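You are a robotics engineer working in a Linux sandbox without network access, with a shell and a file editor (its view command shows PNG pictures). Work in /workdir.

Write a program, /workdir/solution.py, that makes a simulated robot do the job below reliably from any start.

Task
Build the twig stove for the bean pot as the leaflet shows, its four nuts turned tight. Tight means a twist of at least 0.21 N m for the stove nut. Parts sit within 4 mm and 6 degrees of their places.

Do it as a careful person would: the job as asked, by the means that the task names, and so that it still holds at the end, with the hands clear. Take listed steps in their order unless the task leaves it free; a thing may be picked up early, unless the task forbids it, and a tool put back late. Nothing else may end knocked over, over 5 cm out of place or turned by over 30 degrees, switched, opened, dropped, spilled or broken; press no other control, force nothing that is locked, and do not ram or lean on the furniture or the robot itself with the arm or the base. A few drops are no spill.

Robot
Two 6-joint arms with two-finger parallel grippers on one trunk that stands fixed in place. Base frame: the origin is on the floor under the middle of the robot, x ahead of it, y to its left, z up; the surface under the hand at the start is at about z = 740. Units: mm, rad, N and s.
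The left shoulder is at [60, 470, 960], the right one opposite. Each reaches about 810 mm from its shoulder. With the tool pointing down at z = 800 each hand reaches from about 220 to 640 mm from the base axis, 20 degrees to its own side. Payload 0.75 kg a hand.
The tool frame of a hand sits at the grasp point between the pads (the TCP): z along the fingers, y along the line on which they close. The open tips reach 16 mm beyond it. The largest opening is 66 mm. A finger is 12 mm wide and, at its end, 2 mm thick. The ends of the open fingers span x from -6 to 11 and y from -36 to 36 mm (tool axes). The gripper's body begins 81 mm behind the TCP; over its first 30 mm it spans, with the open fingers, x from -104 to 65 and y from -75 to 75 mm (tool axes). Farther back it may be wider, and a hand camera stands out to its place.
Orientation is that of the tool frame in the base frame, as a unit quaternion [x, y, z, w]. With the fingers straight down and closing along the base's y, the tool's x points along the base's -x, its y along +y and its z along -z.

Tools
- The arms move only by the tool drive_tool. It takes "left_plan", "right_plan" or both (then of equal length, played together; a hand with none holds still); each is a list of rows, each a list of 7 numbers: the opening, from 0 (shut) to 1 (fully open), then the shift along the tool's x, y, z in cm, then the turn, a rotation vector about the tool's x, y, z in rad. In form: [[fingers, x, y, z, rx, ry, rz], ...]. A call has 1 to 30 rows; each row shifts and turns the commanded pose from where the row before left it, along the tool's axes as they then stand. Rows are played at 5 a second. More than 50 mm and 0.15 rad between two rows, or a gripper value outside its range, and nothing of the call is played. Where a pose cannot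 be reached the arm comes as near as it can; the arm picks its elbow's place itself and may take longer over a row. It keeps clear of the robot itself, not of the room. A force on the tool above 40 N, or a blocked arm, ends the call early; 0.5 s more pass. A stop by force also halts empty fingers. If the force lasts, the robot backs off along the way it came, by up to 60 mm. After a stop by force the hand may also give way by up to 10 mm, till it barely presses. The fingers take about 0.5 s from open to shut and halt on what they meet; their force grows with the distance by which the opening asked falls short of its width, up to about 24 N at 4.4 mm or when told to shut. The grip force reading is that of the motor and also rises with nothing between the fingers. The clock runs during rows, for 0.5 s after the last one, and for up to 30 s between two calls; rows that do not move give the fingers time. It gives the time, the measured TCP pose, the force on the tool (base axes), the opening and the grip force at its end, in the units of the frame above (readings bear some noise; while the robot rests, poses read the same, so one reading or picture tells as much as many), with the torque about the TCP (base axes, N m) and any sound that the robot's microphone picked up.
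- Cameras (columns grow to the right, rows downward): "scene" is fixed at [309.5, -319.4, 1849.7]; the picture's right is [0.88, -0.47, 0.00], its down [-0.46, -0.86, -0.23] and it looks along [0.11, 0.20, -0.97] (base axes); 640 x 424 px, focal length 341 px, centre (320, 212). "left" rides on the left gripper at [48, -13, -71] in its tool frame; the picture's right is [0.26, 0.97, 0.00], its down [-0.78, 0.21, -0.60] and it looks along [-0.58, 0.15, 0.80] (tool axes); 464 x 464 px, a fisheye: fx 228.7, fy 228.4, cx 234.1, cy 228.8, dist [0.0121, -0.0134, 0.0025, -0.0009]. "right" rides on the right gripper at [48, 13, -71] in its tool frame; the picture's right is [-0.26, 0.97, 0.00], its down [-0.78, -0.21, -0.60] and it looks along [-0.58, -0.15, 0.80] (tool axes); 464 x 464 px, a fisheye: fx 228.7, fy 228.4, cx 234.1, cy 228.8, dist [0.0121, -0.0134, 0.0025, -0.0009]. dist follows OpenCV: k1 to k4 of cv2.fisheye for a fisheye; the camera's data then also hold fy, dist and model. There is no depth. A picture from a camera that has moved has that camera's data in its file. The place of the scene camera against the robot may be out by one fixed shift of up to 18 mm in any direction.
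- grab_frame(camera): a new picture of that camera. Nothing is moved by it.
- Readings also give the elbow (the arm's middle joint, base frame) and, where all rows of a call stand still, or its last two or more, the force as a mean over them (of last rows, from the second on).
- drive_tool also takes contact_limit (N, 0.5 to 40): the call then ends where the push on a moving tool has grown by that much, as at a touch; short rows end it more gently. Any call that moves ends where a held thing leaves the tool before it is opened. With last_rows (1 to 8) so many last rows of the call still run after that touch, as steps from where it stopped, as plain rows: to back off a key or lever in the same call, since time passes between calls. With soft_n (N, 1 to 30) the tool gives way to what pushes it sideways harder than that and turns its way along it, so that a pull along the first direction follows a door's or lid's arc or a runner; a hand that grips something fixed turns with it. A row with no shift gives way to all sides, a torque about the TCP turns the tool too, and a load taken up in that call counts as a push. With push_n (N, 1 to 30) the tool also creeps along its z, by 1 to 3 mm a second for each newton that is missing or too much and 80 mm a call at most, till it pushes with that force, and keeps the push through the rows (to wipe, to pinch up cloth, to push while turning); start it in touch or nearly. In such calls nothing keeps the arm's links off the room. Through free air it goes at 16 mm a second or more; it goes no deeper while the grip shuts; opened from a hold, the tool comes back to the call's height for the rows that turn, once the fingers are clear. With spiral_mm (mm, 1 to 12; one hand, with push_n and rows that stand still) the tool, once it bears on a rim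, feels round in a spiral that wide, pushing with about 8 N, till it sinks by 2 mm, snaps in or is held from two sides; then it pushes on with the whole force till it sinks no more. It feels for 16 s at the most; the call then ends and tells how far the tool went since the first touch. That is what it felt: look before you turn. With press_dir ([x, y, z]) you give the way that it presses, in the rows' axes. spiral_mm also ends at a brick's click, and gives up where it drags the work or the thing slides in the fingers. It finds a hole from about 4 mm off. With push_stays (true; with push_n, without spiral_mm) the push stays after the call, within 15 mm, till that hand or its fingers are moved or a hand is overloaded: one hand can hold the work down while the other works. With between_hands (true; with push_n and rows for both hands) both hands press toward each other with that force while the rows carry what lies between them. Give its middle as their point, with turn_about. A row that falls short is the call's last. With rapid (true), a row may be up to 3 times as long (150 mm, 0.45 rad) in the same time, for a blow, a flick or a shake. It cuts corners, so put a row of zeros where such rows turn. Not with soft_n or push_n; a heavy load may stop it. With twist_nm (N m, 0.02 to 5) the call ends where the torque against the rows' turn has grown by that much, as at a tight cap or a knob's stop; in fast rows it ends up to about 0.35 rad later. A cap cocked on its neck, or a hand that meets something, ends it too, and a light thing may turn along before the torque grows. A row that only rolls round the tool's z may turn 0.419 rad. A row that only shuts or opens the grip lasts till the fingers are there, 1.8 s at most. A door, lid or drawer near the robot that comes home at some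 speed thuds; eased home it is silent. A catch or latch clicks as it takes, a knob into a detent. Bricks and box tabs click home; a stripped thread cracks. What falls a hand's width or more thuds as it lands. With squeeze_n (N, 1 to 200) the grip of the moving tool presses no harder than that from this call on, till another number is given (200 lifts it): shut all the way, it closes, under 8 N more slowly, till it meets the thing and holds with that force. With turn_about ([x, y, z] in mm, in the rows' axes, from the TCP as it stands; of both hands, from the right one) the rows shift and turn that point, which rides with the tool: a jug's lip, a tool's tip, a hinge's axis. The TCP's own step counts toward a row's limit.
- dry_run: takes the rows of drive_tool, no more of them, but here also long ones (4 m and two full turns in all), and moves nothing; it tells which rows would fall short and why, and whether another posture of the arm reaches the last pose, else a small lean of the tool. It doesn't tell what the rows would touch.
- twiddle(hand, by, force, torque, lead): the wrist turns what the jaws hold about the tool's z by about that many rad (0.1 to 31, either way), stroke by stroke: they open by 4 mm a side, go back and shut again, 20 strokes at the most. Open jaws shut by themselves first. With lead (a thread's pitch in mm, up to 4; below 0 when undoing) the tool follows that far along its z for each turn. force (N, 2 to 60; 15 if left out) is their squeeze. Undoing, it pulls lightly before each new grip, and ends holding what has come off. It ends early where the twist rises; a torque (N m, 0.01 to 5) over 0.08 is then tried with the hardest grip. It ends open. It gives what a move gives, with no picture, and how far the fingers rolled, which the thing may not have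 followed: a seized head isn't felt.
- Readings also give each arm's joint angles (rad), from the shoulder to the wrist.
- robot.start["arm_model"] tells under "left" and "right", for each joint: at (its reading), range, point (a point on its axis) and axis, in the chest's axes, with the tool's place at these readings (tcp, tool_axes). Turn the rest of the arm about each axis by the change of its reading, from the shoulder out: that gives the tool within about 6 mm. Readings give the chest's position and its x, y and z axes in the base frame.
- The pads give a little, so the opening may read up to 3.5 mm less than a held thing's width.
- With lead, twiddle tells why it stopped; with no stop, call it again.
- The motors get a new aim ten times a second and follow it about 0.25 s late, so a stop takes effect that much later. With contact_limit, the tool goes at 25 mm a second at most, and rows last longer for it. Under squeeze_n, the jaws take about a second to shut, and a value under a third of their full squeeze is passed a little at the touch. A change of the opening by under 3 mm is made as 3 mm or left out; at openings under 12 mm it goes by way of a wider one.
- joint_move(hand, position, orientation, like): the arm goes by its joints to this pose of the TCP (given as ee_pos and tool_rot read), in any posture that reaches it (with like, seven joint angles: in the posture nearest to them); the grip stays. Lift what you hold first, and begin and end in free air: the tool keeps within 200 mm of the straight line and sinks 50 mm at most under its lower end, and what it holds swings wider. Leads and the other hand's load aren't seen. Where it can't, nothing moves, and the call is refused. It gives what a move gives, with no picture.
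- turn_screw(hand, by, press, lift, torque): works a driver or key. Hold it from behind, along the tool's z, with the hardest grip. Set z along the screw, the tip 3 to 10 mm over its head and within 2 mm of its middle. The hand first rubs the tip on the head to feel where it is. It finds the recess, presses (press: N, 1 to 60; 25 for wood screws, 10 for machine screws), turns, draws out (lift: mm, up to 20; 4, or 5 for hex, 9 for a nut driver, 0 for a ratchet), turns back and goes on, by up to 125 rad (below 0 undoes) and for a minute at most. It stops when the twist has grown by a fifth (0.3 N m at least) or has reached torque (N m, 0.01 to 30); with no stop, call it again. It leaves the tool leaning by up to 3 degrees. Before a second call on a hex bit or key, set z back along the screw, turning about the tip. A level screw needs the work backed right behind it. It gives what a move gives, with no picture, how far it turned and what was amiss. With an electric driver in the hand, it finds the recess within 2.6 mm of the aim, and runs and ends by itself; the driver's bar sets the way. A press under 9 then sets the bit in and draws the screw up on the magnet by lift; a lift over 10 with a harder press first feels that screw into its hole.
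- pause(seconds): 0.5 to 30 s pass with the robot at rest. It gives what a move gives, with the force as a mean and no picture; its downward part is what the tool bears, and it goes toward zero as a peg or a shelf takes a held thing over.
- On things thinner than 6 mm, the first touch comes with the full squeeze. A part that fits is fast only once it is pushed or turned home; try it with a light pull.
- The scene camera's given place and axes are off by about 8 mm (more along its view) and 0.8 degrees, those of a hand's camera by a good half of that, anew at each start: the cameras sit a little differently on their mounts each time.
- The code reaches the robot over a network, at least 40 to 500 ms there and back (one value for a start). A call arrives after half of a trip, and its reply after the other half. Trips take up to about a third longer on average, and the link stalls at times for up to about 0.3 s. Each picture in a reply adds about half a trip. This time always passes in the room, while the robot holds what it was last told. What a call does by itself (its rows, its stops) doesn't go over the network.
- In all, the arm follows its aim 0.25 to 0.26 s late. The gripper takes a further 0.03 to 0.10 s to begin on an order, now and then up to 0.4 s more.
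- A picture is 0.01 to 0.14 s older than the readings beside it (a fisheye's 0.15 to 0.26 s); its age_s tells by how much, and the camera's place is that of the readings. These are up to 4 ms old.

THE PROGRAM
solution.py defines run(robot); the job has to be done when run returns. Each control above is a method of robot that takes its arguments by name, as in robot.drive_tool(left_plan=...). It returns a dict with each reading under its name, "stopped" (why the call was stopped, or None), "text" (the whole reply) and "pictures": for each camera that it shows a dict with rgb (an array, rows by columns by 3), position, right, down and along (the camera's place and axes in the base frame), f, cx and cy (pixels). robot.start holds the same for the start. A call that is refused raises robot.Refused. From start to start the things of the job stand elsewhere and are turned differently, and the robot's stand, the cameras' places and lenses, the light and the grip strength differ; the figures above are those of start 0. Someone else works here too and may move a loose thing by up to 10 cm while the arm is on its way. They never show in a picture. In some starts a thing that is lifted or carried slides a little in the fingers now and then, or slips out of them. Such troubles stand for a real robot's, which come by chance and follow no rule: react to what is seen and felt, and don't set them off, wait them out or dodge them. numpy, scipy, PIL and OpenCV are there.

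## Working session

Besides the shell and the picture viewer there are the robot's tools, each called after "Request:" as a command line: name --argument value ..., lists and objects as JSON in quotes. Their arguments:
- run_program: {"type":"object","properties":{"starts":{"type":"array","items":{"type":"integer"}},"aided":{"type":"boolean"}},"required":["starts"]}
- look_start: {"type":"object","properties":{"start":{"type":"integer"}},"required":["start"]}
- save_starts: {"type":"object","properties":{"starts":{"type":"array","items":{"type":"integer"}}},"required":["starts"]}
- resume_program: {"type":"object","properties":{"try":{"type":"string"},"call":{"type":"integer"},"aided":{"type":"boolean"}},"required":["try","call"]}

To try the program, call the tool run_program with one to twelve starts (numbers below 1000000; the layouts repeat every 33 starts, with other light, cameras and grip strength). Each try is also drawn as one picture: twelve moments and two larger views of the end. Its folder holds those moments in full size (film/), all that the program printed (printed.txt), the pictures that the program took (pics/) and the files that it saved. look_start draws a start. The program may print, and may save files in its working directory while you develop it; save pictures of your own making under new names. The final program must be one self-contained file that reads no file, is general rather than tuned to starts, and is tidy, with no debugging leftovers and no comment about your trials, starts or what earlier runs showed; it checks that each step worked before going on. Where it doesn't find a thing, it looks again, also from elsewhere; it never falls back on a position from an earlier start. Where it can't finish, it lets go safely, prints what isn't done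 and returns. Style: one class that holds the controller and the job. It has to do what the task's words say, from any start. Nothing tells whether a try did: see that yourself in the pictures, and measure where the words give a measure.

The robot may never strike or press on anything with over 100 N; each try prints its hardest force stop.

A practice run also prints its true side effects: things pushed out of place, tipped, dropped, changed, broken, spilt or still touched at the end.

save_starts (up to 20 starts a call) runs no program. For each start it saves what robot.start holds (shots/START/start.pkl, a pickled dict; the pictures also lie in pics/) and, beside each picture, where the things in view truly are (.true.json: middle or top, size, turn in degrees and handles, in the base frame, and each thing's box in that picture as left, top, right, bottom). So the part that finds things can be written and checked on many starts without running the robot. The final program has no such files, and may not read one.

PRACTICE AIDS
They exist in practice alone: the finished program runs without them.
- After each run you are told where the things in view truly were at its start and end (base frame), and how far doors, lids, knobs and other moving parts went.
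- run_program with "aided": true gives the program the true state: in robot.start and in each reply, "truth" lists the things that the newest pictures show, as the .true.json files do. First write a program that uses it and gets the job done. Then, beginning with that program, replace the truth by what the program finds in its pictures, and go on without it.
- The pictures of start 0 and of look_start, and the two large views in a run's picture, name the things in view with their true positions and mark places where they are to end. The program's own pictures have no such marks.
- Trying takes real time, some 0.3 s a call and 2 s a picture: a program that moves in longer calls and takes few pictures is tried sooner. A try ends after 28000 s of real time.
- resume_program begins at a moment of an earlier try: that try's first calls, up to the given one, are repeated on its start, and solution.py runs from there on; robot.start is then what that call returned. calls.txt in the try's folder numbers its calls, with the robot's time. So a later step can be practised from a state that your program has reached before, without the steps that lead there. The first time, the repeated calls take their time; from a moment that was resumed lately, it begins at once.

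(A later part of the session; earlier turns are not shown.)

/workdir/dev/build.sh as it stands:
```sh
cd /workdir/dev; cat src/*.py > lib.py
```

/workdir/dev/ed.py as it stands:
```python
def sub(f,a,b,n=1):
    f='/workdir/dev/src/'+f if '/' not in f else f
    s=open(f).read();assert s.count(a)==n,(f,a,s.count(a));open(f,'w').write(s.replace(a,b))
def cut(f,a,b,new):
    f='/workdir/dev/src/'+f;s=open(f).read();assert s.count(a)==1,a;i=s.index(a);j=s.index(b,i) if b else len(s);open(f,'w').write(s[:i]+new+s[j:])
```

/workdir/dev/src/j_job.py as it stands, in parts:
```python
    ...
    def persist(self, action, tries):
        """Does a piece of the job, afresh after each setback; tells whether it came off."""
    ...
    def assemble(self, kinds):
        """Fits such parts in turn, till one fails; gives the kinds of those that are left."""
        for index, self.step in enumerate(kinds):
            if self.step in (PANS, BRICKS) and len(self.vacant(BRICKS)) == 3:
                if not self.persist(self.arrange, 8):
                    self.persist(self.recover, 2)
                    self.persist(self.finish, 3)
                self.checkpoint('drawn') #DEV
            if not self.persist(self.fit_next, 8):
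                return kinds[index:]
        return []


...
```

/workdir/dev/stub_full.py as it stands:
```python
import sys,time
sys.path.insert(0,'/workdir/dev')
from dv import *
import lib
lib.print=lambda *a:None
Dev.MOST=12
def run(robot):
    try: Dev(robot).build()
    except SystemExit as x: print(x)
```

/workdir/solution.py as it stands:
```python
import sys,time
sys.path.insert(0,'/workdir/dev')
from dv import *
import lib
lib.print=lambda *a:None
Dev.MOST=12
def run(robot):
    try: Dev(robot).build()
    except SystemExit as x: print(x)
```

```bash
cd /workdir/dev; cat src/a_head.py src/b_shape.py src/c_parts.py
```

```text
"""Builds the twig stove with two arms, guided by the hand cameras.

Lengths are in mm and angles in rad. A pose is a 4 x 4 matrix that takes points of a frame into
its parent's; a small change of pose is six numbers, a shift and a rotation vector.
"""
import itertools
from functools import cached_property

import cv2
import numpy as np
from scipy.linalg import block_diag
from scipy.optimize import linear_sum_assignment
from scipy.spatial.transform import Rotation

cv2.setNumThreads(1)

DEG = np.pi / 180
X, Y, Z = np.eye(3)
DOWN = np.diag([-1.0, 1, -1])


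# ------------------------------------------------------------------------------------- poses

def pose(place=(0, 0, 0), turn=None):
    result = np.eye(4)
    result[:3, 3] = place
    if turn is not None:
        result[:3, :3] = turn
    return result


def poses(places, turns):
    result = np.tile(np.eye(4), (len(places), 1, 1))
    result[:, :3, 3], result[:, :3, :3] = places, turns
    return result


def rotation(vector):
    return cv2.Rodrigues(np.asarray(vector, float))[0]


def rotation_vector(matrix):
    return Rotation.from_matrix(matrix[:3, :3]).as_rotvec()


def turned(vector):
    return pose(turn=rotation(vector))


def inverse(frame):
    return pose(-frame[:3, :3].T @ frame[:3, 3], frame[:3, :3].T)


def carry(frame, points):
    return np.asarray(points) @ frame[:3, :3].T + frame[:3, 3]


def carry_all(frames, points):
    return points @ frames[:, :3, :3].transpose(0, 2, 1) + frames[:, None, :3, 3]


def from_change(change):
    return pose(change[:3], rotation(change[3:]))


def to_change(frame):
    return np.r_[frame[:3, 3], rotation_vector(frame)]


def far_apart(first, second):
    return norm(to_change(inverse(first) @ second) / [14, 14, 14, 0.3, 0.3, 0.3]) > 1


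def raised(frame, height, up=Z):
    return pose(height * up) @ frame


def upright(frame, height):
    """The frame set level at this height."""
    return pose((*frame[:2, 3], height), rotation(Z * np.arctan2(frame[1, 0], frame[0, 0])))


def spins(count):
    """So many evenly spread turns about the z axis."""
    return np.array([turned(Z * 2 * np.pi * index / count) for index in range(count)])


def grid(x0, x1, y0, y1, step):
    return np.array([(x, y, 0) for x in np.arange(x0, x1 + 1, step) for y in np.arange(y0, y1 + 1, step)], float)


def between(start, end, shares):
    """Poses on the straight way from one pose to another."""
    twist = rotation_vector(end @ inverse(start))
    return np.array([pose(start[:3, 3] + share * (end - start)[:3, 3], rotation(share * twist) @ start[:3, :3])
                     for share in shares])


def norm(vectors):
    return np.linalg.norm(vectors, axis=-1)


def unit(vectors):
    return vectors / (norm(vectors)[..., None] + 1e-12)


def adjoint(frame):
    """Takes a small change of pose from a frame into its parent."""
    result = np.kron(np.eye(2), frame[:3, :3])
    result[:3, 3:] = np.cross(frame[:3, 3], frame[:3, :3].T).T
    return result


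def doubt(shift, turn, about=None):
    """Covariance of a pose; shift (mm) and turn (degrees) are deviations in the frame `about`."""
    spread = np.diag(np.r_[np.ones(3) * shift, np.ones(3) * turn * DEG] ** 2)
    return spread if about is None else adjoint(about) @ spread @ adjoint(about).T
def show(frame): return (to_change(frame) / [1, 1, 1, DEG, DEG, DEG]).round(1) #DEV

# ------------------------------------------------------------------------------------ shapes

class Shape:
    """A solid of boxes (x0, x1, y0, y1, z0, z1) and rods (x, y, radius, z0, z1), less bores.

    Bores are given like rods. Rings (centre, axis, radius) are further outlines on its faces.
    Between the two heights `rounded` it shows no edges; if `chamfered`, only its silhouette counts close by.
    """

    def __init__(self, boxes=(), rods=(), bores=(), rings=(), rounded=(0, 0), chamfered=False, step=2.5):
        boxes = np.sort(np.array(boxes, float).reshape(-1, 3, 2))
        self.low, self.high = boxes[..., 0], boxes[..., 1]
        self.rods = np.array(rods, float).reshape(-1, 5)
        self.bores = np.array(bores, float).reshape(-1, 5)
        self.rings, self.rounded, self.chamfered, self.step = rings, rounded, chamfered, step
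        corners = [self.low, self.high]
        for x, y, radius, z0, z1 in self.rods:
            corners.append([[x - radius, y - radius, z0], [x + radius, y + radius, z1]])
        corners = np.vstack(corners)
        self.bounds = np.array([corners.min(0), corners.max(0)])
        self.middle = self.bounds.mean(0)
        self.radius = norm(self.bounds[1] - self.middle)

    @staticmethod
    def _rod_distance(points, rods):
        across = np.hypot(points[:, None, 0] - rods[:, 0], points[:, None, 1] - rods[:, 1]) - rods[:, 2]
        along = np.maximum(rods[:, 3] - points[:, None, 2], points[:, None, 2] - rods[:, 4])
        outside = np.hypot(np.maximum(across, 0), np.maximum(along, 0))
        return (outside + np.minimum(np.maximum(across, along), 0)).min(1, initial=1e6)

    def distance(self, points):
        """Distance of each point from the surface, below zero inside."""
        beyond = np.maximum(self.low - points[:, None], points[:, None] - self.high)
        boxes = norm(np.maximum(beyond, 0)) + np.minimum(beyond.max(2), 0)
        solid = np.minimum(boxes.min(1, initial=1e6), self._rod_distance(points, self.rods))
        return np.maximum(solid, -self._rod_distance(points, self.bores))

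    def _line(self, start, end):
        count = max(4, round(norm(end - start) / self.step))
        share = (np.arange(count)[:, None] + 0.5) / count
        return start + share * (end - start), np.tile((end - start) / count, (count, 1))

    def _circle(self, centre, axis, radius):
        count = max(12, round(2 * np.pi * radius / self.step))
        angle = np.arange(count)[:, None] * 2 * np.pi / count
        first = np.roll(axis, 1)
        outward = np.cos(angle) * first + np.sin(angle) * np.cross(axis, first)
        return centre + radius * outward, np.cross(axis, outward) * 2 * np.pi * radius / count, outward

    @cached_property
    def creases(self):
        """Points on the solid's edges, each with the short piece of edge that it stands for."""
        pieces = []
        for low, high in zip(self.low, self.high):
            for axis, first, second in itertools.product(range(3), (0, 1), (0, 1)):
                start = np.where(np.roll([0, first, second], axis), high, low)
                end = np.where(np.roll([1, first, second], axis), high, low)
                points, runs = self._line(start, end)
                pieces.append((points, runs, np.tile(np.roll(Y, axis), (len(points), 1))))
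        for x, y, radius, *heights in np.vstack([self.rods, self.bores]):
            pieces += [self._circle(np.array([x, y, z]), Z, radius) for z in heights]
        points, runs, first = (np.vstack(column) for column in zip(*pieces))
        second = np.cross(unit(runs), first)
        filled = sum(self.distance(points + a * first + b * second) < 0
                     for a, b in itertools.product((-0.2, 0.2), repeat=2))
        return points[filled % 2 == 1], runs[filled % 2 == 1]

    def outline(self, eye):
        """The edges, the rings that face this point, and the flanks of the rods as seen from it."""
        pieces = [self.creases] + [self._circle(centre, axis, radius)[:2] for centre, axis, radius in self.rings
                                   if abs(unit(eye - centre) @ axis) > 0.35]
        for x, y, radius, z0, z1 in self.rods:
            away = np.hypot(eye[0] - x, eye[1] - y)
            if away > 1.2 * radius:
                for side in (-1, 1):
                    angle = np.arctan2(eye[1] - y, eye[0] - x) + side * np.arccos(radius / away)
                    foot = np.array([x + radius * np.cos(angle), y + radius * np.sin(angle), 0])
                    pieces.append(self._line(foot + z0 * Z, foot + z1 * Z))
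        points, runs = (np.vstack(column) for column in zip(*pieces))
        sharp = (points[:, 2] <= self.rounded[0]) | (points[:, 2] >= self.rounded[1])
        if self.chamfered and norm(eye) < 165:
            sharp &= self.distance(points + unit(points - eye)) > -0.01
        return points[sharp], runs[sharp]

    @cached_property
    def balls(self):
        """Balls (x, y, z, radius) of no size along the edges, which stand for the solid on a move."""
        points = self.creases[0]
        points = points[np.unique(np.round(points / 7), axis=0, return_index=True)[1]]
        return np.c_[points, np.zeros(len(points))]

    @staticmethod
    def _through_circles(points, ways, rods):
        dx, dy = points[:, :1] - rods[:, 0], points[:, 1:2] - rods[:, 1]
        square = ways[:, :1] ** 2 + ways[:, 1:2] ** 2
        nearest = -(dx * ways[:, :1] + dy * ways[:, 1:2]) / square
        half = np.sqrt(np.maximum(nearest ** 2 - (dx * dx + dy * dy - rods[:, 2] ** 2) / square, 0))
        return nearest - half, nearest + half

    @staticmethod
    def _through_slabs(points, ways, low, high):
        enter, leave = 0.0, np.inf
        for axis in range(points.shape[1]):
            first = (low[:, axis] - points[:, axis, None]) / ways[:, axis, None]
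            second = (high[:, axis] - points[:, axis, None]) / ways[:, axis, None]
            enter = np.maximum(enter, np.minimum(first, second))
            leave = np.minimum(leave, np.maximum(first, second))
        return enter, leave

    def hides(self, points, eye, margin=-0.05):
        """Which points the solid, grown by the margin, hides from the eye."""
        ways = unit(eye - points) + 1e-9
        enter, leave = self._through_slabs(points, ways, self.bounds[:1] - margin, self.bounds[1:] + margin)
        hidden = (enter < leave)[:, 0]
        if not hidden.any():
            return hidden
        points, ways = points[hidden], ways[hidden]
        rods = self.rods + margin * np.array([0, 0, 1, -1, 1])
        box_in, box_out = self._through_slabs(points, ways, self.low - margin, self.high + margin)
        end_in, end_out = self._through_slabs(points[:, 2:], ways[:, 2:], rods[:, 3:4], rods[:, 4:])
        rod_in, rod_out = self._through_circles(points, ways, rods)
        enter = np.hstack([box_in, np.maximum(end_in, rod_in)])
        leave = np.hstack([box_out, np.minimum(end_out, rod_out)])
        struck = (enter < leave) & (enter < norm(eye - points)[:, None])
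        for bore in self.bores - margin * np.array([0, 0, 1, 0, 0]):
            bore_in, bore_out = self._through_circles(points, ways, bore[None])
            struck &= (enter < bore_in) | (leave > bore_out)
        hidden[hidden] = struck.any(1)
        return hidden


class Thing:
    """A shape at a pose. A part of the stove also has a kind."""

    def __init__(self, shape, frame, kind=None):
        self.shape, self.pose, self.kind, self.fitted = shape, frame, kind, False

    @property
    def middle(self):
        return carry(self.pose, self.shape.middle)


class Place:
    """Where a part can be put: a pose on the base, the top or the board.

    entry: the height over it at which the part begins to be guided
    fall: the height over it at which the part is let go
    onward: the effort of getting the part from here to its seat
    """

    def __init__(self, host, frame, entry=0.0, fall=0.0, onward=np.inf):
        self.host, self.frame, self.entry, self.fall, self.onward = host, frame, entry, fall, onward

    @property
    def pose(self):
        return self.host.pose @ self.frame

    @property
    def up(self):
        return self.host.pose[:3, 2]

    def over(self, frames, height):
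        return raised(frames, height, self.up)

    def bears_out(self, match):
        """Whether a match begun here shows a part that is here; one that has gone deep in can't be far off."""
        return match.share > 0.48 and match.surprise < 20 + self.entry / 2

    def guides(self, part):
        """Whether the part is so far in that it would slide home."""
        offset = carry(inverse(self.pose), part.pose[:3, 3])
        return norm(offset[:2]) < 7 and offset[2] < self.entry / 2

    def has(self, part):
        """Whether the part sits here; a nut may still be up on its stud."""
        seen = inverse(self.pose) @ part.pose
        askew = min(norm(rotation_vector(seen @ fold)) for fold in part.kind.folds)
        return (norm(seen[:2, 3]) < 3.5 and -3.5 < seen[2, 3] < max(3.5, 1.2 * self.fall)
                and askew < (12 if part.kind.round else 4) * DEG)


def screened(points, eye, things):
    """Which of the points the things hide from the eye."""
    hidden = np.zeros(len(points), bool)
    for thing in things:
        back = inverse(thing.pose)
        hidden |= thing.shape.hides(carry(back, points), carry(back, eye), 0.7)
    return hidden


def clearance(frames, balls, things, most=30.0):
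    """For each frame, the least gap between the things and the balls that ride in that frame."""
    centres = carry_all(frames, balls[:, :3])
    radii = np.broadcast_to(balls[:, 3], centres.shape[:2])
    gaps = np.full(radii.shape, most)
    for thing in things:
        near = norm(centres - thing.middle) < thing.shape.radius + radii + gaps
        local = carry(inverse(thing.pose), centres[near])
        close = norm(local - np.clip(local, *thing.shape.bounds)) <= np.maximum(radii[near] + gaps[near], 0)
        near[near] = close
        gaps[near] = np.minimum(gaps[near], thing.shape.distance(local[close]) - radii[near])
    return gaps.min(1)


def gap_at(point, things):
    return min(thing.shape.distance(carry(inverse(thing.pose), [point]))[0] for thing in things)

# ------------------------------------------------------------------------------------- parts

def mirrored(boxes):
    """The boxes and their mirror images to the left and right."""
    return [(x0, x1, side * y0, side * y1, z0, z1) for x0, x1, y0, y1, z0, z1 in boxes for side in SIDES]


def all_round(boxes):
    """The boxes and their copies on the other three sides of a square."""
    result = list(boxes)
    for _ in range(3):
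        boxes = [(-y0, -y1, x0, x1, z0, z1) for x0, x1, y0, y1, z0, z1 in boxes]
        result += boxes
    return result


SIDES = (-1, 1)
TABLE, BOARD_TOP = 740.0, 752.0
STUDS = [(75 * x, 75 * y) for x in SIDES for y in SIDES]
BAR_PITCH = 13.33
FEET = [(x, 75 * side, 0) for x in (-122, 75) for side in SIDES]
REST_HOLES = [(61, 0), (0, 61), (-61, 0), (0, -61)]
VENTS = [((14.5 * index, 1.6 * side, 89), Y, 2.7) for index in range(-3, 4) for side in SIDES]

BRICK_RACKS, WALL_RACKS = (-130, -178, -226), (-273, -313, -353, -393)
STRIP_HOLES = (-135, -185, -235, -285, -339, -381)

SLAB_AND_STRIP = [(-160, 160, -425, 425, -12, 0), (-100, -70, -401, -115, 0, 16)]
BOARD = Shape(
    SLAB_AND_STRIP
    + [(30, 120, y + 2 * side, y + 6.5 * side, 0, 20) for y in WALL_RACKS for side in SIDES]
    + [(50, 110, y + 11 * side, y + 16 * side, 0, 18) for y in BRICK_RACKS for side in SIDES],
    bores=[(-85, y, 4.5, 0.3, 16) for y in STRIP_HOLES])
BASE = Shape(
    [(-134.3, 87, -87.2, 87.2, 10.5, 20.1), (69.5, 72, -47, 47, 20, 30.2)]
    + mirrored([(-47, 47, 69.5, 72, 20, 30.2), (46, 72, 44.4, 47, 20, 30.2),
                (44.4, 47, 46, 72, 20, 30.2), (-47, -44.4, 46, 72, 20, 30.2)])
    + all_round([(46, 48.5, -48.5, 48.5, 20, 30.2), (68.2, 82, 68.2, 82, 20, 120)]
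                + mirrored([(60.5, 75, 69.5, 72.6, 20, 119), (60.5, 75, 77.5, 80.5, 20, 119)])),
    [(x, y, 3, 120, 139) for x, y in STUDS] + [(-113.2, 21 * side, 9, 20, 33.8) for side in SIDES],
    [(-113.2, 21 * side, 4.5, 20.1, 33.8) for side in SIDES])
PAN = Shape([(-44, 44, -44, 44, 0, 2)] + all_round([(42, 44, -44, 44, 0, 22)]))
GRATE = Shape([(-44, 44, BAR_PITCH * index - 4, BAR_PITCH * index + 4, 8, 13.2) for index in range(-3, 4)]
              + [(33 * side, 44 * side, -44, 44, 8, 13.2) for side in SIDES] + [(-17.7, 17.7, -3.6, 3.6, 13, 29)]
              + all_round([(33, 40, 33, 40, 0, 8)]))
BRICK = Shape([(-43, 43, -9, 9, 0, 86)])
WALL = Shape([(-67, 67, -1.6, 1.6, 0, 99)], rings=VENTS)
FRONT = Shape([(-67, 67, -1.6, 1.6, 0, 31), (-67, 67, -1.6, 1.6, 79.3, 99)]
              + [(34 * side, 67 * side, -1.6, 1.6, 0, 99) for side in SIDES], rings=VENTS)
TOP = Shape([(-87, 87, -87, 87, 0, 3)], [(0, 0, 42.1, 3, 19)],
            [(0, 0, 39, 0, 19)] + [(x, y, 4.5, 0, 3) for x, y in STUDS] + [(x, y, 4.8, 0, 3) for x, y in REST_HOLES])
NUT = Shape(rods=[(0, 0, 8, 0, 3.8), (0, 0, 13.8, 3.8, 15)], bores=[(0, 0, 3.7, 0, 15)], step=0.8)
REST = Shape(rods=[(0, 0, 3.6, 0, 13), (0, 0, 9.5, 13, 41), (0, 0, 7.2, 41, 45)], rounded=(40.9, 44.9), step=0.8)
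BAR = Shape([(-28.9, 28.9, -6, 6, 23.7, 36)],
            [(21 * side, 0, *leg) for side in SIDES for leg in ((2.9, 0.3, 4), (3.4, 4, 23.7))],
            rounded=(3.9, 4.1), chamfered=True, step=1)
STOVE = Shape([(-135, 87, -87, 87, 0, 20), (-122, -104, -30, 30, 0, 34), (-89, 89, -89, 89, 0, 155)])
RACKED_BOXES = ([(37, 123, y - 9, y + 9, 0, 86) for y in BRICK_RACKS]
                + [(8, 142, y - 1.5, y + 1.5, 0, 99) for y in WALL_RACKS])
RACKED = Shape(RACKED_BOXES)
LAID_BOARD = Shape(SLAB_AND_STRIP + RACKED_BOXES + [(-27, 147, 241, 415, 10, 13)])
LEAFLET = Shape([(180 + 45 * step, 650, -40, 540, -12, 35 + 42 * step) for step in range(5)])
WALL_AND_SILL = Shape([(-300, 1000, -700, -615, 0, 1800), (-300, 1000, -700, -545, 1140, 1240)])
TABLE_TOP = Shape([(180, 1000, -900, 900, TABLE - 40, TABLE)])
STAND = Shape([(-200, 183, -650, 650, 700, 836)], [(60, 470 * side, 70, 836, 1000) for side in SIDES])
GRIPPER = Shape([(-25, 25, -78, 78, -100, -72), (25, 68, -30, 30, -95, -64), (-112, 0, -27, 27, -135, -94),
                 (-30, 30, -30, 30, -235, -100)])
PINCH = np.array([4.0, 0, 11])


def at(x, y, z, heading=0):
    return pose((x, y, z), rotation(Z * heading * DEG))


class Kind:
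    """What all parts of one sort have in common.

    folds: in how many turns about its z axis the part is the same; None if it is round
    seats: its places on the base; those of the nuts and the rests are on the top
    racks: the places on the board that are made for it
    leans: the turns (degrees) by which it may be tipped when it lies about
    poises: the leans (degrees) in which it may be laid down on the way
    pinches: where to take it, the best first: frames along whose y axis the fingers close, each with the width there
    tilts: by how many degrees the hand may lean, about the line on which the fingers close
    gape: the room to leave at each finger
    entry, fall: those of its seats
    weight: in N, where it is enough to make the arm sag
    """

    def __init__(self, name, shape, folds, seats, racks, leans, poises, pinches, tilts, gape, entry, fall=0, weight=0):
        self.name, self.shape, self.seats, self.racks = name, shape, seats, racks
        self.gape, self.entry, self.fall, self.weight = gape, entry, fall, weight
        self.round, self.small = folds is None, shape.radius < 50
        self.folds = spins(folds or 20)
        self.stances = [stance for lean in [0 * X, *leans] for stance in self._stances(lean, 24 if self.small else 48)]
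        self.poises = [stance for lean in poises for stance in self._stances(lean * X, 8 if self.small else 12)]
        self.grips, self.widths, self.strains = map(np.array, zip(*[
            (pinch @ pose(turn=rotation(Y * tilt * DEG) @ DOWN) @ pose(-PINCH), width, 0.2 * rank)
            for rank, group in enumerate(pinches) for pinch, width in group
            for tilt in sorted({side * tilt for tilt in tilts for side in SIDES})]))

    def squared(self, frame):
        """The same pose; a round part's is turned about its axis so that its y axis is level."""
        return frame @ turned(Z * np.arctan2(frame[2, 1], frame[2, 0])) if self.round else frame

    def flat(self, frame):
        """The pose, tipped about the part's middle so that it stands or lies flat."""
        up = frame[2, :3]
        axes = np.array([Z, unit(up * [1, 1, 0])]) if self.round else np.eye(3)
        nearest = max([*axes, *-axes], key=lambda axis: axis @ up)
        return frame @ pose(self.shape.middle) @ turned(np.cross(nearest, up)) @ pose(-self.shape.middle)

    def _stances(self, lean, headings):
        """The part, tipped like this, with its middle over the origin and its foot on the ground, in all headings."""
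        frame = turned(lean * DEG) @ pose(-self.shape.middle)
        frames = spins(headings) @ raised(frame, -carry(frame, self.shape.creases[0])[:, 2].min())
        return frames if norm(lean) % 180 else frames[:len(frames) // len(self.folds)]


ALL_TILTS = range(0, 151, 10)
PANS = Kind("ash pan", PAN, 4, [at(0, 0, 20)], [at(95, 165, 0)], [], [0],
            [[(at(x, 43, 17, heading), 2) for x in {off, -off} for heading in (0, 180)] for off in (0, 12, 24)],
            range(0, 49, 6), gape=10, entry=10.2, fall=1)
GRATES = Kind("fire grate", GRATE, 2, [at(0, 0, 34)], [at(-30, 165, 0)], [12 * X, 12 * Y], [0],
              [[(at(0, 0, 22.5), 7.2)], [(at(9 * side, 0, 22.5), 7.2) for side in SIDES], [(at(0, 0, 22.5, 90), 35.4)]],
              range(0, 49, 4), gape=11, entry=8)
BRICKS = Kind("fire brick", BRICK, 2, [at(59, 0, 20, 90), at(0, 59, 20), at(0, -59, 20)],
              [at(80, y, 0) for y in BRICK_RACKS], [90 * X], [0],
              [[(at(x, 0, 74), 18) for x in {off, -off}] for off in (0, 14, 26)], range(0, 55, 6),
              gape=7, entry=10.2)
EDGE_PINCHES = [[(at(x, 0, 89), 2.6) for x in {off, -off}] for off in (0, 15, 30)]
WALLS = Kind("stove wall", WALL, 2, [at(75, 0, 20, 90), at(0, 75, 20), at(0, -75, 20)],
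             [at(75, y, 0) for y in WALL_RACKS[1:]], [90 * X], [], EDGE_PINCHES, range(0, 55, 6),
             gape=8, entry=99, fall=3)
FRONTS = Kind("stove front", FRONT, 2, [at(-75, 0, 20, 90)], [at(75, WALL_RACKS[0], 0)], [90 * X], [],
              EDGE_PINCHES, range(0, 55, 6), gape=8, entry=99, fall=3)
TOPS = Kind("stove top", TOP, 4, [at(0, 0, 120)], [at(60, 328, 10)], [], [0],
            [[(at(0, 0, 0, around) @ at(0, 40.5, 11.5, heading), 3.3)
              for around in (0, 30, 60) for heading in (0, 180)]], range(0, 41, 8), gape=9, entry=19, weight=7)
NUTS = Kind("stove nut", NUT, None, [at(x, y, 3) for x, y in STUDS], [], [22 * X, 45 * X, 68 * X, 90 * X, 180 * X],
            [0, 90], [[(at(0, 0, 11), 27)]], ALL_TILTS, gape=9, entry=16, fall=8)
RESTS = Kind("pot rest", REST, None, [at(x, y, -10) for x, y in REST_HOLES],
             [at(-85, y, 3) for y in STRIP_HOLES[:4]], [70 * X, 90 * X, 180 * X], [90],
             [[(at(0, 0, 33), 19)]], ALL_TILTS, gape=10, entry=13, fall=1)
BARS = Kind("twig bar", BAR, 2, [at(-113.2, 0, 20, 90)], [at(-85, np.mean(STRIP_HOLES[4:]), 0, 90)],
            [17 * Y, 65 * X, 90 * X, 115 * X, 180 * X], [90],
            [[(at(0, 0, 31), 11.8)] + [(at(0, 0, 30) @ turned(90 * side * DEG * X), 12.2) for side in SIDES],
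             [(at(0, 0, 31, 90), 57.4)]], ALL_TILTS, gape=10, entry=13.8, fall=1)
BASE_HOLDS = [(at(-113.2, 21 * side, 28), 18, 18) for side in SIDES] + [(at(70.7, 10 * side, 27, 90), 2, 2.5) for side in SIDES]
BASE_GRIPS = [(np.array([pinch @ fold @ pose(turn=rotation(Y * tilt * DEG) @ DOWN) @ pose(-PINCH)
                         for fold in spins(folds) for tilt in range(-30, 31, 6)]), width) for pinch, folds, width in BASE_HOLDS]
SHEETS = [WALLS, FRONTS]
STEPS = [PANS, GRATES, BRICKS, WALLS, FRONTS, TOPS, NUTS, RESTS, BARS]
```

```bash
cd /workdir/dev; cat src/g_robot.py src/h_find.py
```

```text
# --------------------------------------------------------------------------------- the robot

VIEW_TURNS = np.array([rotation(lean * DEG * spin[:3, 0]) @ roll[:3, :3] @ DOWN
                       for lean, count in ((0, 1), (15, 8), (30, 8)) for spin in spins(count) for roll in spins(18)])
SURVEY = {"left": [(20, 30), (-60, 0), (80, 150), (60, 380), (-100, 420), (-140, 260), (-140, 90)],
          "right": [(20, -30), (-70, 0), (150, -130), (165, -290), (110, -430), (-80, -440), (-20, -260),
                    (-150, -300), (-150, -100)]}
RELAY_EFFORT = 3.0
TIGHT = 0.21


class Setback(Exception):
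    """A step did not work out and has to be tried afresh."""


class StoveBuilder:
    """The robot's controller and the job."""

    def __init__(self, robot):
        self.robot = robot
        self.left, self.right = self.arms = Arm("left"), Arm("right")
        self.fixtures = [Thing(TABLE_TOP, pose()), Thing(STAND, pose())]
        self.board = self.base = None
        self.parts = []
        self.step = self.in_work = None
        self.setbacks = 0
        self.random = np.random.default_rng(0)
        self.read(robot.start)
        for arm in self.arms:
            if "pictures" not in robot.start or arm.side not in robot.start["pictures"]: break #DEV
            self.find_mount(arm)

    def things(self, *but):
        """All that is known to stand about, but for these things and for what the hands hold."""
        left_out = [*but, self.left.load, self.right.load]
        return [thing for thing in self.fixtures + self.parts if thing not in left_out]

    def other(self, arm):
        return self.left if arm is self.right else self.right

    # ---- moving

    def read(self, reply):
        for arm in self.arms:
            arm.read(reply)
        return reply

    def swing(self, arm, joints):
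        """Moves by the joints, after which the arm's command is known exactly."""
        arm.command, = arm.commands([joints])
        tool = arm.links(arm.command)[-1]
        self.read(self.robot.joint_move(
            hand=arm.side, position=tool[:3, 3].tolist(), orientation=Rotation.from_matrix(tool[:3, :3]).as_quat().tolist(),
            like=np.insert(arm.command * arm.signs, 2, 0).tolist()))

    def play(self, arm, path, rest=0, **options):
        """Takes the joints along a path, one point of it a row, and adds `rest` rows that stand still.

        Tells whether the move was ended by a twist that the options set as its limit.
        """
        whole = [arm.command]
        for command in arm.commands(list(path) + [path[-1]] * rest):
            size = norm(arm.row(whole[-1], command).reshape(2, 3) / [[4.8], [0.145]]).max()
            whole += list(np.linspace(whole[-1], command, 2 + int(size / (3 if "rapid" in options else 1)))[1:])
        for first in range(0, len(whole) - 1, 30):
            commands = whole[first:first + 31]
            rows = [[float(arm.opening / 66), *arm.row(*pair).tolist()] for pair in zip(commands, commands[1:])]
            reply = self.robot.drive_tool(**{f"{arm.side}_plan": rows}, **options)
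            arm.command = commands[-1]
            self.read(reply)
            if reply["stopped"] or "out of reach" in reply["text"]:
                arm.target, arm.command = arm.joints, arm.joints + arm.sag(arm.joints) + arm.lead
                if "torque grew" in reply["text"]:
                    return True
                raise Setback(reply["stopped"] or "a pose was out of reach")
        return False

    @staticmethod
    def pace(arm, corners, stride):
        """Joint readings along a path with these corners, up to `stride` mm apart, with gentle ends."""
        fine = np.vstack([np.linspace(a, b, 8, endpoint=False) for a, b in zip(corners, corners[1:])] + [corners[-1]])
        tools = np.array([arm.links(joints)[-1] for joints in fine])
        shifts = norm(np.diff(tools[:, :3, 3], axis=0))
        turns = norm(np.diff(tools[:, :3, :3], axis=0).reshape(-1, 9)) / 2 ** 0.5
        lengths = np.r_[0, np.cumsum(np.max([shifts, 350 * turns, 200 * np.abs(np.diff(fine, axis=0)).max(1)], 0) + 1e-9)]
        count = int(np.ceil(lengths[-1] / stride))
        steps = np.r_[0.3, 0.7, np.ones(count - 1), 0.7, 0.3] if count > 1 else np.ones(1)
        marks = np.cumsum(steps) / steps.sum() * lengths[-1]
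        return np.array([np.interp(marks, lengths, column) for column in fine.T]).T

    def slide(self, arm, goal, stride=12, rest=0, **options):
        """Moves the tool along a straight line."""
        corners = arm.solve(between(arm.tool_at(arm.target), arm.leaned(pose(arm.trim) @ goal), np.linspace(0, 1, 6)))
        if (arm.leeway(corners[1:]) < -0.08).any():
            raise Setback("a straight move would leave the arm's reach")
        self.play(arm, self.pace(arm, corners, stride), rest, **options)

    def settle(self, arm, goal, point, within, stride=6, tries=4):
        """Slides to the goal, and trims the way till the given point of the tool is within so much of its place."""
        for count in range(tries):
            self.slide(arm, goal, stride)
            miss = carry(goal, point) - carry(arm.tool, point)
            self.note('settle', miss) #DEV
            if miss[2] < -4 and arm.force[2] > 18:
                raise Setback("the hand has met something")
            if norm(miss / within) < 1:
                break
            arm.trim = np.clip(arm.trim + 0.6 * miss, -9, 9)

    def set_fingers(self, arm, opening, **options):
        arm.opening = opening
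        self.play(arm, [arm.target], **options)

    def route(self, arm, goal, things):
        """The legs up, across and down of the lowest clear way to these joint readings; it may bend toward the robot."""
        balls = arm.balls()
        lowest = min(arm.tool[2, 3], arm.tool_at(goal)[2, 3])
        ways = itertools.product(np.arange(lowest, max(lowest + 1, 1100), 20), (0, 60, 130))
        ends = arm.tools_at([arm.rise(joints, 1000)[-1] for joints in (arm.target, goal)])
        room = min(14, clearance(ends, balls, things).min() - 2)
        for height, detour in sorted(ways, key=sum):
            up, down = arm.rise(arm.target, height), arm.rise(goal, height)[::-1]
            midway = (up[-1] + down[0]) / 2
            if detour:
                midway = np.clip(arm.solve(pose(-detour * X) @ arm.tool_at(midway)), arm.LOW + 0.04, arm.HIGH - 0.04)
            across = [up[-1], midway, down[0]]
            if clearance(arm.tools_at(self.pace(arm, across, 15)), balls, things).min() > room:
                return up, across, down
        raise Setback("there is no clear way for the hand")

    def travel(self, arm, tool, opening=None, rest=1):
        """Takes the tool to a pose over the top of everything; the other arm makes way."""
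        if tool is not arm.home:
            self.park(self.other(arm))
        arm.opening = arm.opening if opening is None else opening
        legs = self.route(arm, arm.solve(arm.leaned(tool)), self.things())
        path = np.vstack([self.pace(arm, leg, stride) for leg, stride in zip(legs, (30, 42, 25)) if len(leg) > 1])
        arm.parked, arm.trim = False, np.zeros(3)
        self.play(arm, path, rest)

    def park(self, arm):
        if not arm.parked:
            self.travel(arm, arm.home, rest=0)
            arm.parked = True

    # ---- seeing

    def grab(self, camera):
        return Picture(self.robot.grab_frame(camera=camera)["pictures"][camera])

    def look(self, arm):
        """A new picture from the arm's camera, with its fingers masked."""
        picture = self.grab(arm.side)
        picture.arm, picture.joints, picture.frame = arm, arm.joints, arm.tool @ arm.mount
        for piece in Hand(arm.width).pieces():
            picture.cover(carry(inverse(arm.mount), piece))
        self.keep(picture) #DEV
        return picture

    def viewpoint(self, arm, target, distance, slant, screens, obstacles, shunned=(), floor=0):
        """The cost and the tool's pose of the best view of the target, at about this distance and slant.

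        The view is to be from another side than the shunned points.
        """
        turns = np.tile(VIEW_TURNS, (4, 1, 1))
        stretch = np.repeat([1, 1.25, 1.6, 2.2], len(VIEW_TURNS))
        sights = turns @ arm.mount[:3, :3] @ unit(Z - 0.38 * Y)
        eyes = target - distance * stretch[:, None] * sights
        tools = poses(eyes - turns @ arm.mount[:3, 3], turns)
        joints = arm.solve(tools)
        costs = (4 * stretch + 4 * np.abs(np.arccos(-sights[:, 2]) - slant) + 0.4 * norm(joints - arm.joints)
                 + 10 * screened(eyes, target, screens) + self.random.random(len(eyes)))
        for point in shunned:
            costs += 4 * np.exp(-(norm(sights - unit(target - point)) / 0.5) ** 2)
        order = np.argsort(costs)
        order = order[(arm.leeway(joints[order]) > 0.1) & (tools[order, 2, 3] > floor)]
        for some in np.array_split(order, len(order) // 40 + 1):
            free = some[clearance(tools[some], arm.balls(), obstacles) > 24]
            if len(free):
                return costs[free[0]], tools[free[0]]
        return np.inf, None

    def find_mount(self, arm):
        """Learns where the camera sits from how it shows the open fingers."""
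        picture = Picture(self.robot.start["pictures"][arm.side])
        picture.frame = pose()
        match = Fit([picture], Hand(arm.width), inverse(arm.mount), doubt(4.5, 0.3, arm.mount)).best(8)
        arm.mount = inverse(match.pose)

    def overview(self):
        """Finds the board and the base roughly with the scene camera; the arms move if they hide them."""
        for waist in (0.0, 0.5, 0.9, 0.25):
            for arm in self.arms[::-1]:
                self.swing(arm, arm.solve(arm.home) + waist * arm.sign * np.eye(6)[0])
            scene, robot = self.grab("scene"), self.fixtures + self.left.bulk() + self.right.bulk()
            stances = [pose(Z * BOARD_TOP, rotation(Z * angle * DEG)) for angle in range(-10, 11, 2)]
            guesses = scan([scene], LAID_BOARD, stances, grid(280, 620, -300, 200, 6), most=300)[:3]
            board = max((Fit([scene], LAID_BOARD, guess, doubt(5, (0.3, 0.3, 1.5)), robot[1:]).best()
                         for _, guess in guesses), key=merit)
            guesses = scan([scene], BASE, spins(72), carry(board.pose, grid(-130, 200, -200, 200, 6)), most=200)[:6]
            base = max((Fit([scene], BASE, guess, doubt(4, (1, 1, 3)), robot[1:]).best(2)
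                        for _, guess in guesses), key=merit)
            in_view = base.length * norm(scene.eye - base.pose[:3, 3]) / scene.focal[0]
            self.note('overview', board.share, base.share, in_view) #DEV
            if min(board.share, base.share) > 0.5 and in_view > 1500:
                level = upright(board.pose, BOARD_TOP)
                self.board = Thing(BOARD, level)
                self.base = Thing(BASE, upright(level @ inverse(board.pose) @ base.pose, BOARD_TOP))
                return
        raise Setback("the board and the base were not found")

    def survey(self):
        """Pictures of all of the board and of the table around it."""
        pictures = []
        for arm in self.arms:
            taken = []
            for x, y in SURVEY[arm.side]:
                target = carry(self.board.pose, (x, y, 15))
                _, tool = self.viewpoint(arm, target, 255, 15 * DEG, [], self.things(), [each.eye for each in taken], 940)
                if tool is not None:
                    self.travel(arm, tool, 66)
                    taken.append(self.look(arm))
            self.park(arm)
            pictures += taken
        return pictures

    def calibrate(self, pictures):
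        """Learns the arms' errors, and the poses of the base and the board."""
        marks = [self.base, self.board, Thing(TOP, self.board.pose @ pose((60, 328, 10)))]
        spreads = [doubt(4, (1.5, 2, 1)), doubt(0.4, 0.1), doubt((3, 3, 0.4), (0.1, 0.1, 1))]
        calibration = Calibration(self.arms, marks, spreads, doubt((15, 15, 0), (0, 0, 1), self.board.pose))

        def seek(picture, mark):
            return picture, mark, calibration.seek(picture, mark, marks + [Thing(RACKED, self.board.pose)])

        for arm in self.arms:
            own = [picture for picture in pictures if picture.arm is arm]
            first = max((seek(picture, self.base) for picture in own[:3]), key=lambda sighting: sighting[2].merit)
            calibration.learn(*first)
            for picture, mark in itertools.product(own, marks):
                if (picture, mark) != first[:2]:
                    calibration.learn(*seek(picture, mark))
        for picture in pictures:
            picture.frame = picture.arm.tool_at(picture.joints) @ picture.arm.mount
        self.say('calibrated', len(calibration.misses), np.sort(calibration.misses)[-3:].astype(int)) #DEV

    def get_bearings(self):
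        """Learns where the cameras, the arms and all things of the job are."""
        self.fixtures, self.parts = self.fixtures[:2], []
        self.overview()
        leaflet = Thing(LEAFLET, self.board.pose @ pose((-15, -15, 0)))
        aside = min(self.board.pose[1, 3], -18)
        self.right.elbow_room = 20 - aside
        self.fixtures += [self.board, self.base, leaflet, Thing(WALL_AND_SILL, pose(Y * aside))]
        pictures = self.survey()
        self.checkpoint('surveyed') #DEV
        self.calibrate(pictures)
        leaflet.pose = self.board.pose
        self.search([kind for kind in STEPS for _ in kind.seats], pictures, 2)

    def screens(self, picture, thing):
        """What may hide the thing in a hand camera's picture."""
        loads = [arm.load for arm in self.arms if arm.load and arm.load is not thing]
        things = [other for other in self.things(thing) if other.shape is not TABLE_TOP]
        return things + loads + self.other(picture.arm).bulk()

    def locate(self, picture, thing, guess, spread, *others):
        """Matches a thing near a guess of its pose; or more widely around other guesses, if it fits clearly better."""
        screens = self.screens(picture, thing)
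        match = Fit([picture], thing.shape, guess, spread, screens).best()
        if match.share < 0.6 + 0.2 * self.setbacks and match.length and others:
            wide = [Fit([picture], thing.shape, each, 8 * spread, screens).best(6) for each in others]
            self.note('    wide', match.share, max(wide, key=merit).share, show(inverse(guess) @ max(wide, key=merit).pose)) #DEV
            match = max((each for each in wide if each.share > match.share + 0.1 and each.length > 0.6 * match.length),
                        key=merit, default=match)
        self.mark(picture, thing.shape, match) #DEV
        return match

    def drift(self, picture, mark):
        """The match of a large thing, which shows how far the camera is from where the arm has it."""
        eye = pose(carry(inverse(mark.pose), picture.eye))
        spread = doubt((2.3, 2.3, 0.2), (0.3, 0.3, 0.45), eye) if mark is self.board else doubt(2.3, 0.45, eye)
        match = self.locate(picture, mark, mark.pose, spread, mark.pose)
        self.note('drift', match.share, match.length, match.surprise, show(inverse(mark.pose) @ match.pose)) #DEV
        return match

    def steady(self, picture, mark):
        """The picture, with its camera's pose corrected by a large thing, if enough of that shows."""
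        match = self.drift(picture, mark)
        if match.length > 500 and match.share > 0.43:
            picture.frame = mark.pose @ inverse(match.pose) @ picture.frame
        return picture

    def view(self, target, distance, shunned=(), slant=20):
        """A list with one picture of the target, by the free hand that sees it best; empty if neither does."""
        views = [(*self.viewpoint(arm, target, distance, slant * DEG, self.things(), self.things(), shunned, 830), arm)
                 for arm in self.arms if not arm.load]
        _, tool, arm = min(views, key=lambda each: each[0])
        if tool is None:
            return []
        self.travel(arm, tool, 66)
        return [self.steady(self.look(arm), self.board)]

    def two_views(self, target, distance):
        pictures = self.view(target, distance)
        return pictures + self.view(target, distance, [picture.eye for picture in pictures], 35)

    def search(self, kinds, pictures, rounds):
        """Finds such parts in the pictures, and goes on looking where they may be till none is lacking."""
        for count in range(rounds + 1):
            search = Search(pictures, self.board, self.things())
            self.parts += search.find(kinds, max(0.54 - 0.03 * count, 0.45))
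            kinds = search.wanted
            self.say('search', count, [kind.name for kind in kinds], np.round(search.leads[:2]).tolist()) #DEV
            if not kinds or count == rounds:
                break
            for target in search.leads[:2] + search.blind_spots(50 + 25 * count, 2 + count):
                near = [picture.eye for picture in pictures if norm(picture.eye - target) < 280]
                pictures = pictures + self.view(target, 200, near)

    def stove(self):
        return [part for part in self.parts if part.fitted] + [self.base]

    def shift_stove(self, change):
        for thing in self.stove():
            thing.pose = change @ thing.pose

    def off_stove(self, thing):
        return gap_at(thing.middle, [Thing(STOVE, self.base.pose)])

    def find_stove(self):
        """Measures the pose of the base and what is fitted to it anew; by the top, once that hides the base."""
        mark = next(thing for thing in self.stove() if thing.shape in (TOP, BASE))
        pictures, before = self.two_views(mark.middle, 260), mark.pose

        def fit(guess):
            screens = [Thing(thing.shape, guess @ inverse(before) @ thing.pose) if thing.fitted else thing
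                       for thing in self.things(mark) if thing.kind]
            return Fit(pictures, mark.shape, guess, doubt((4, 4, 1.5), (0.6, 0.6, 2.5)), screens).best()

        stances = [turned(Z * angle * DEG) @ pose(turn=before[:3, :3]) for angle in range(-40, 41, 2)]
        places = before[:3, 3] + grid(-112, 112, -112, 112, 4)
        guesses = scan(pictures, mark.shape, stances, places, most=150)[:3] if pictures else []
        match = max(map(fit, [before] + [guess for _, guess in guesses]), key=merit)
        self.say('base', match.share, match.length, show(inverse(before) @ match.pose)) #DEV
        if match.share < 0.35:
            raise Setback("the stove was not found again")
        self.shift_stove(match.pose @ inverse(before))

    def find_part(self, part):
        """Finds a part that may have slipped or been moved: in a seat, where it was, below there, else anywhere."""
        kind, others = part.kind, self.things(part)
        spot = np.r_[part.middle[:2], Search([], self.board, others).ground(part.middle[None]) + part.shape.middle[2]]
        pictures = self.two_views(spot, 130 + 1.5 * part.shape.radius)

        def fit(guess, shift, turn):
            return Fit(pictures, part.shape, guess, doubt(shift, turn, pose(part.shape.middle)), others).best(8)

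        search = Search(pictures, self.board, others)
        matches = [resting(pictures, kind, fit(part.pose, 5, 10 if kind.small else 4), others), search.identify(kind, spot)]
        match = max((each for each in matches if search.plausible(kind, each)), key=support, default=Match(part.pose))
        self.say('found', kind.name, match.share, match.length, show(inverse(part.pose) @ match.pose)) #DEV
        seat = min(self.vacant(kind), key=lambda place: norm((place.pose - part.pose)[:2, 3]))
        seated = fit(seat.pose, 1, 0.5) if norm((seat.pose - part.pose)[:2, 3]) < 20 else Match(seat.pose)
        self.note('    in seat', seated.share, seated.length, seated.surprise) #DEV
        if seat.bears_out(seated) and support(seated) > 0.6 * support(match):
            part.pose = seat.pose
        elif match.share > 0.5:
            part.pose = match.pose
        else:
            self.parts.remove(part)
            self.search([kind], pictures, 5)
```

```bash
cd /workdir/dev; cat > /tmp/e.py <<'E'
from ed import sub
sub('j_job.py','self.persist(self.fit_next, 8)','self.persist(self.fit_next, 10)')
E
grep -c 'fit_next, 10' src/j_job.py || python - < /tmp/e.py; sh build.sh; python -c "import lib; print('ok')"; cp stub_full.py /workdir/solution.py; ls /workdir/runs | tail -3; df -h /workdir | tail -1
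```

```text
0
ok
053_start90
053_start94
054_start88
/dev/vda        252G  8.9G   73G  11% /
```

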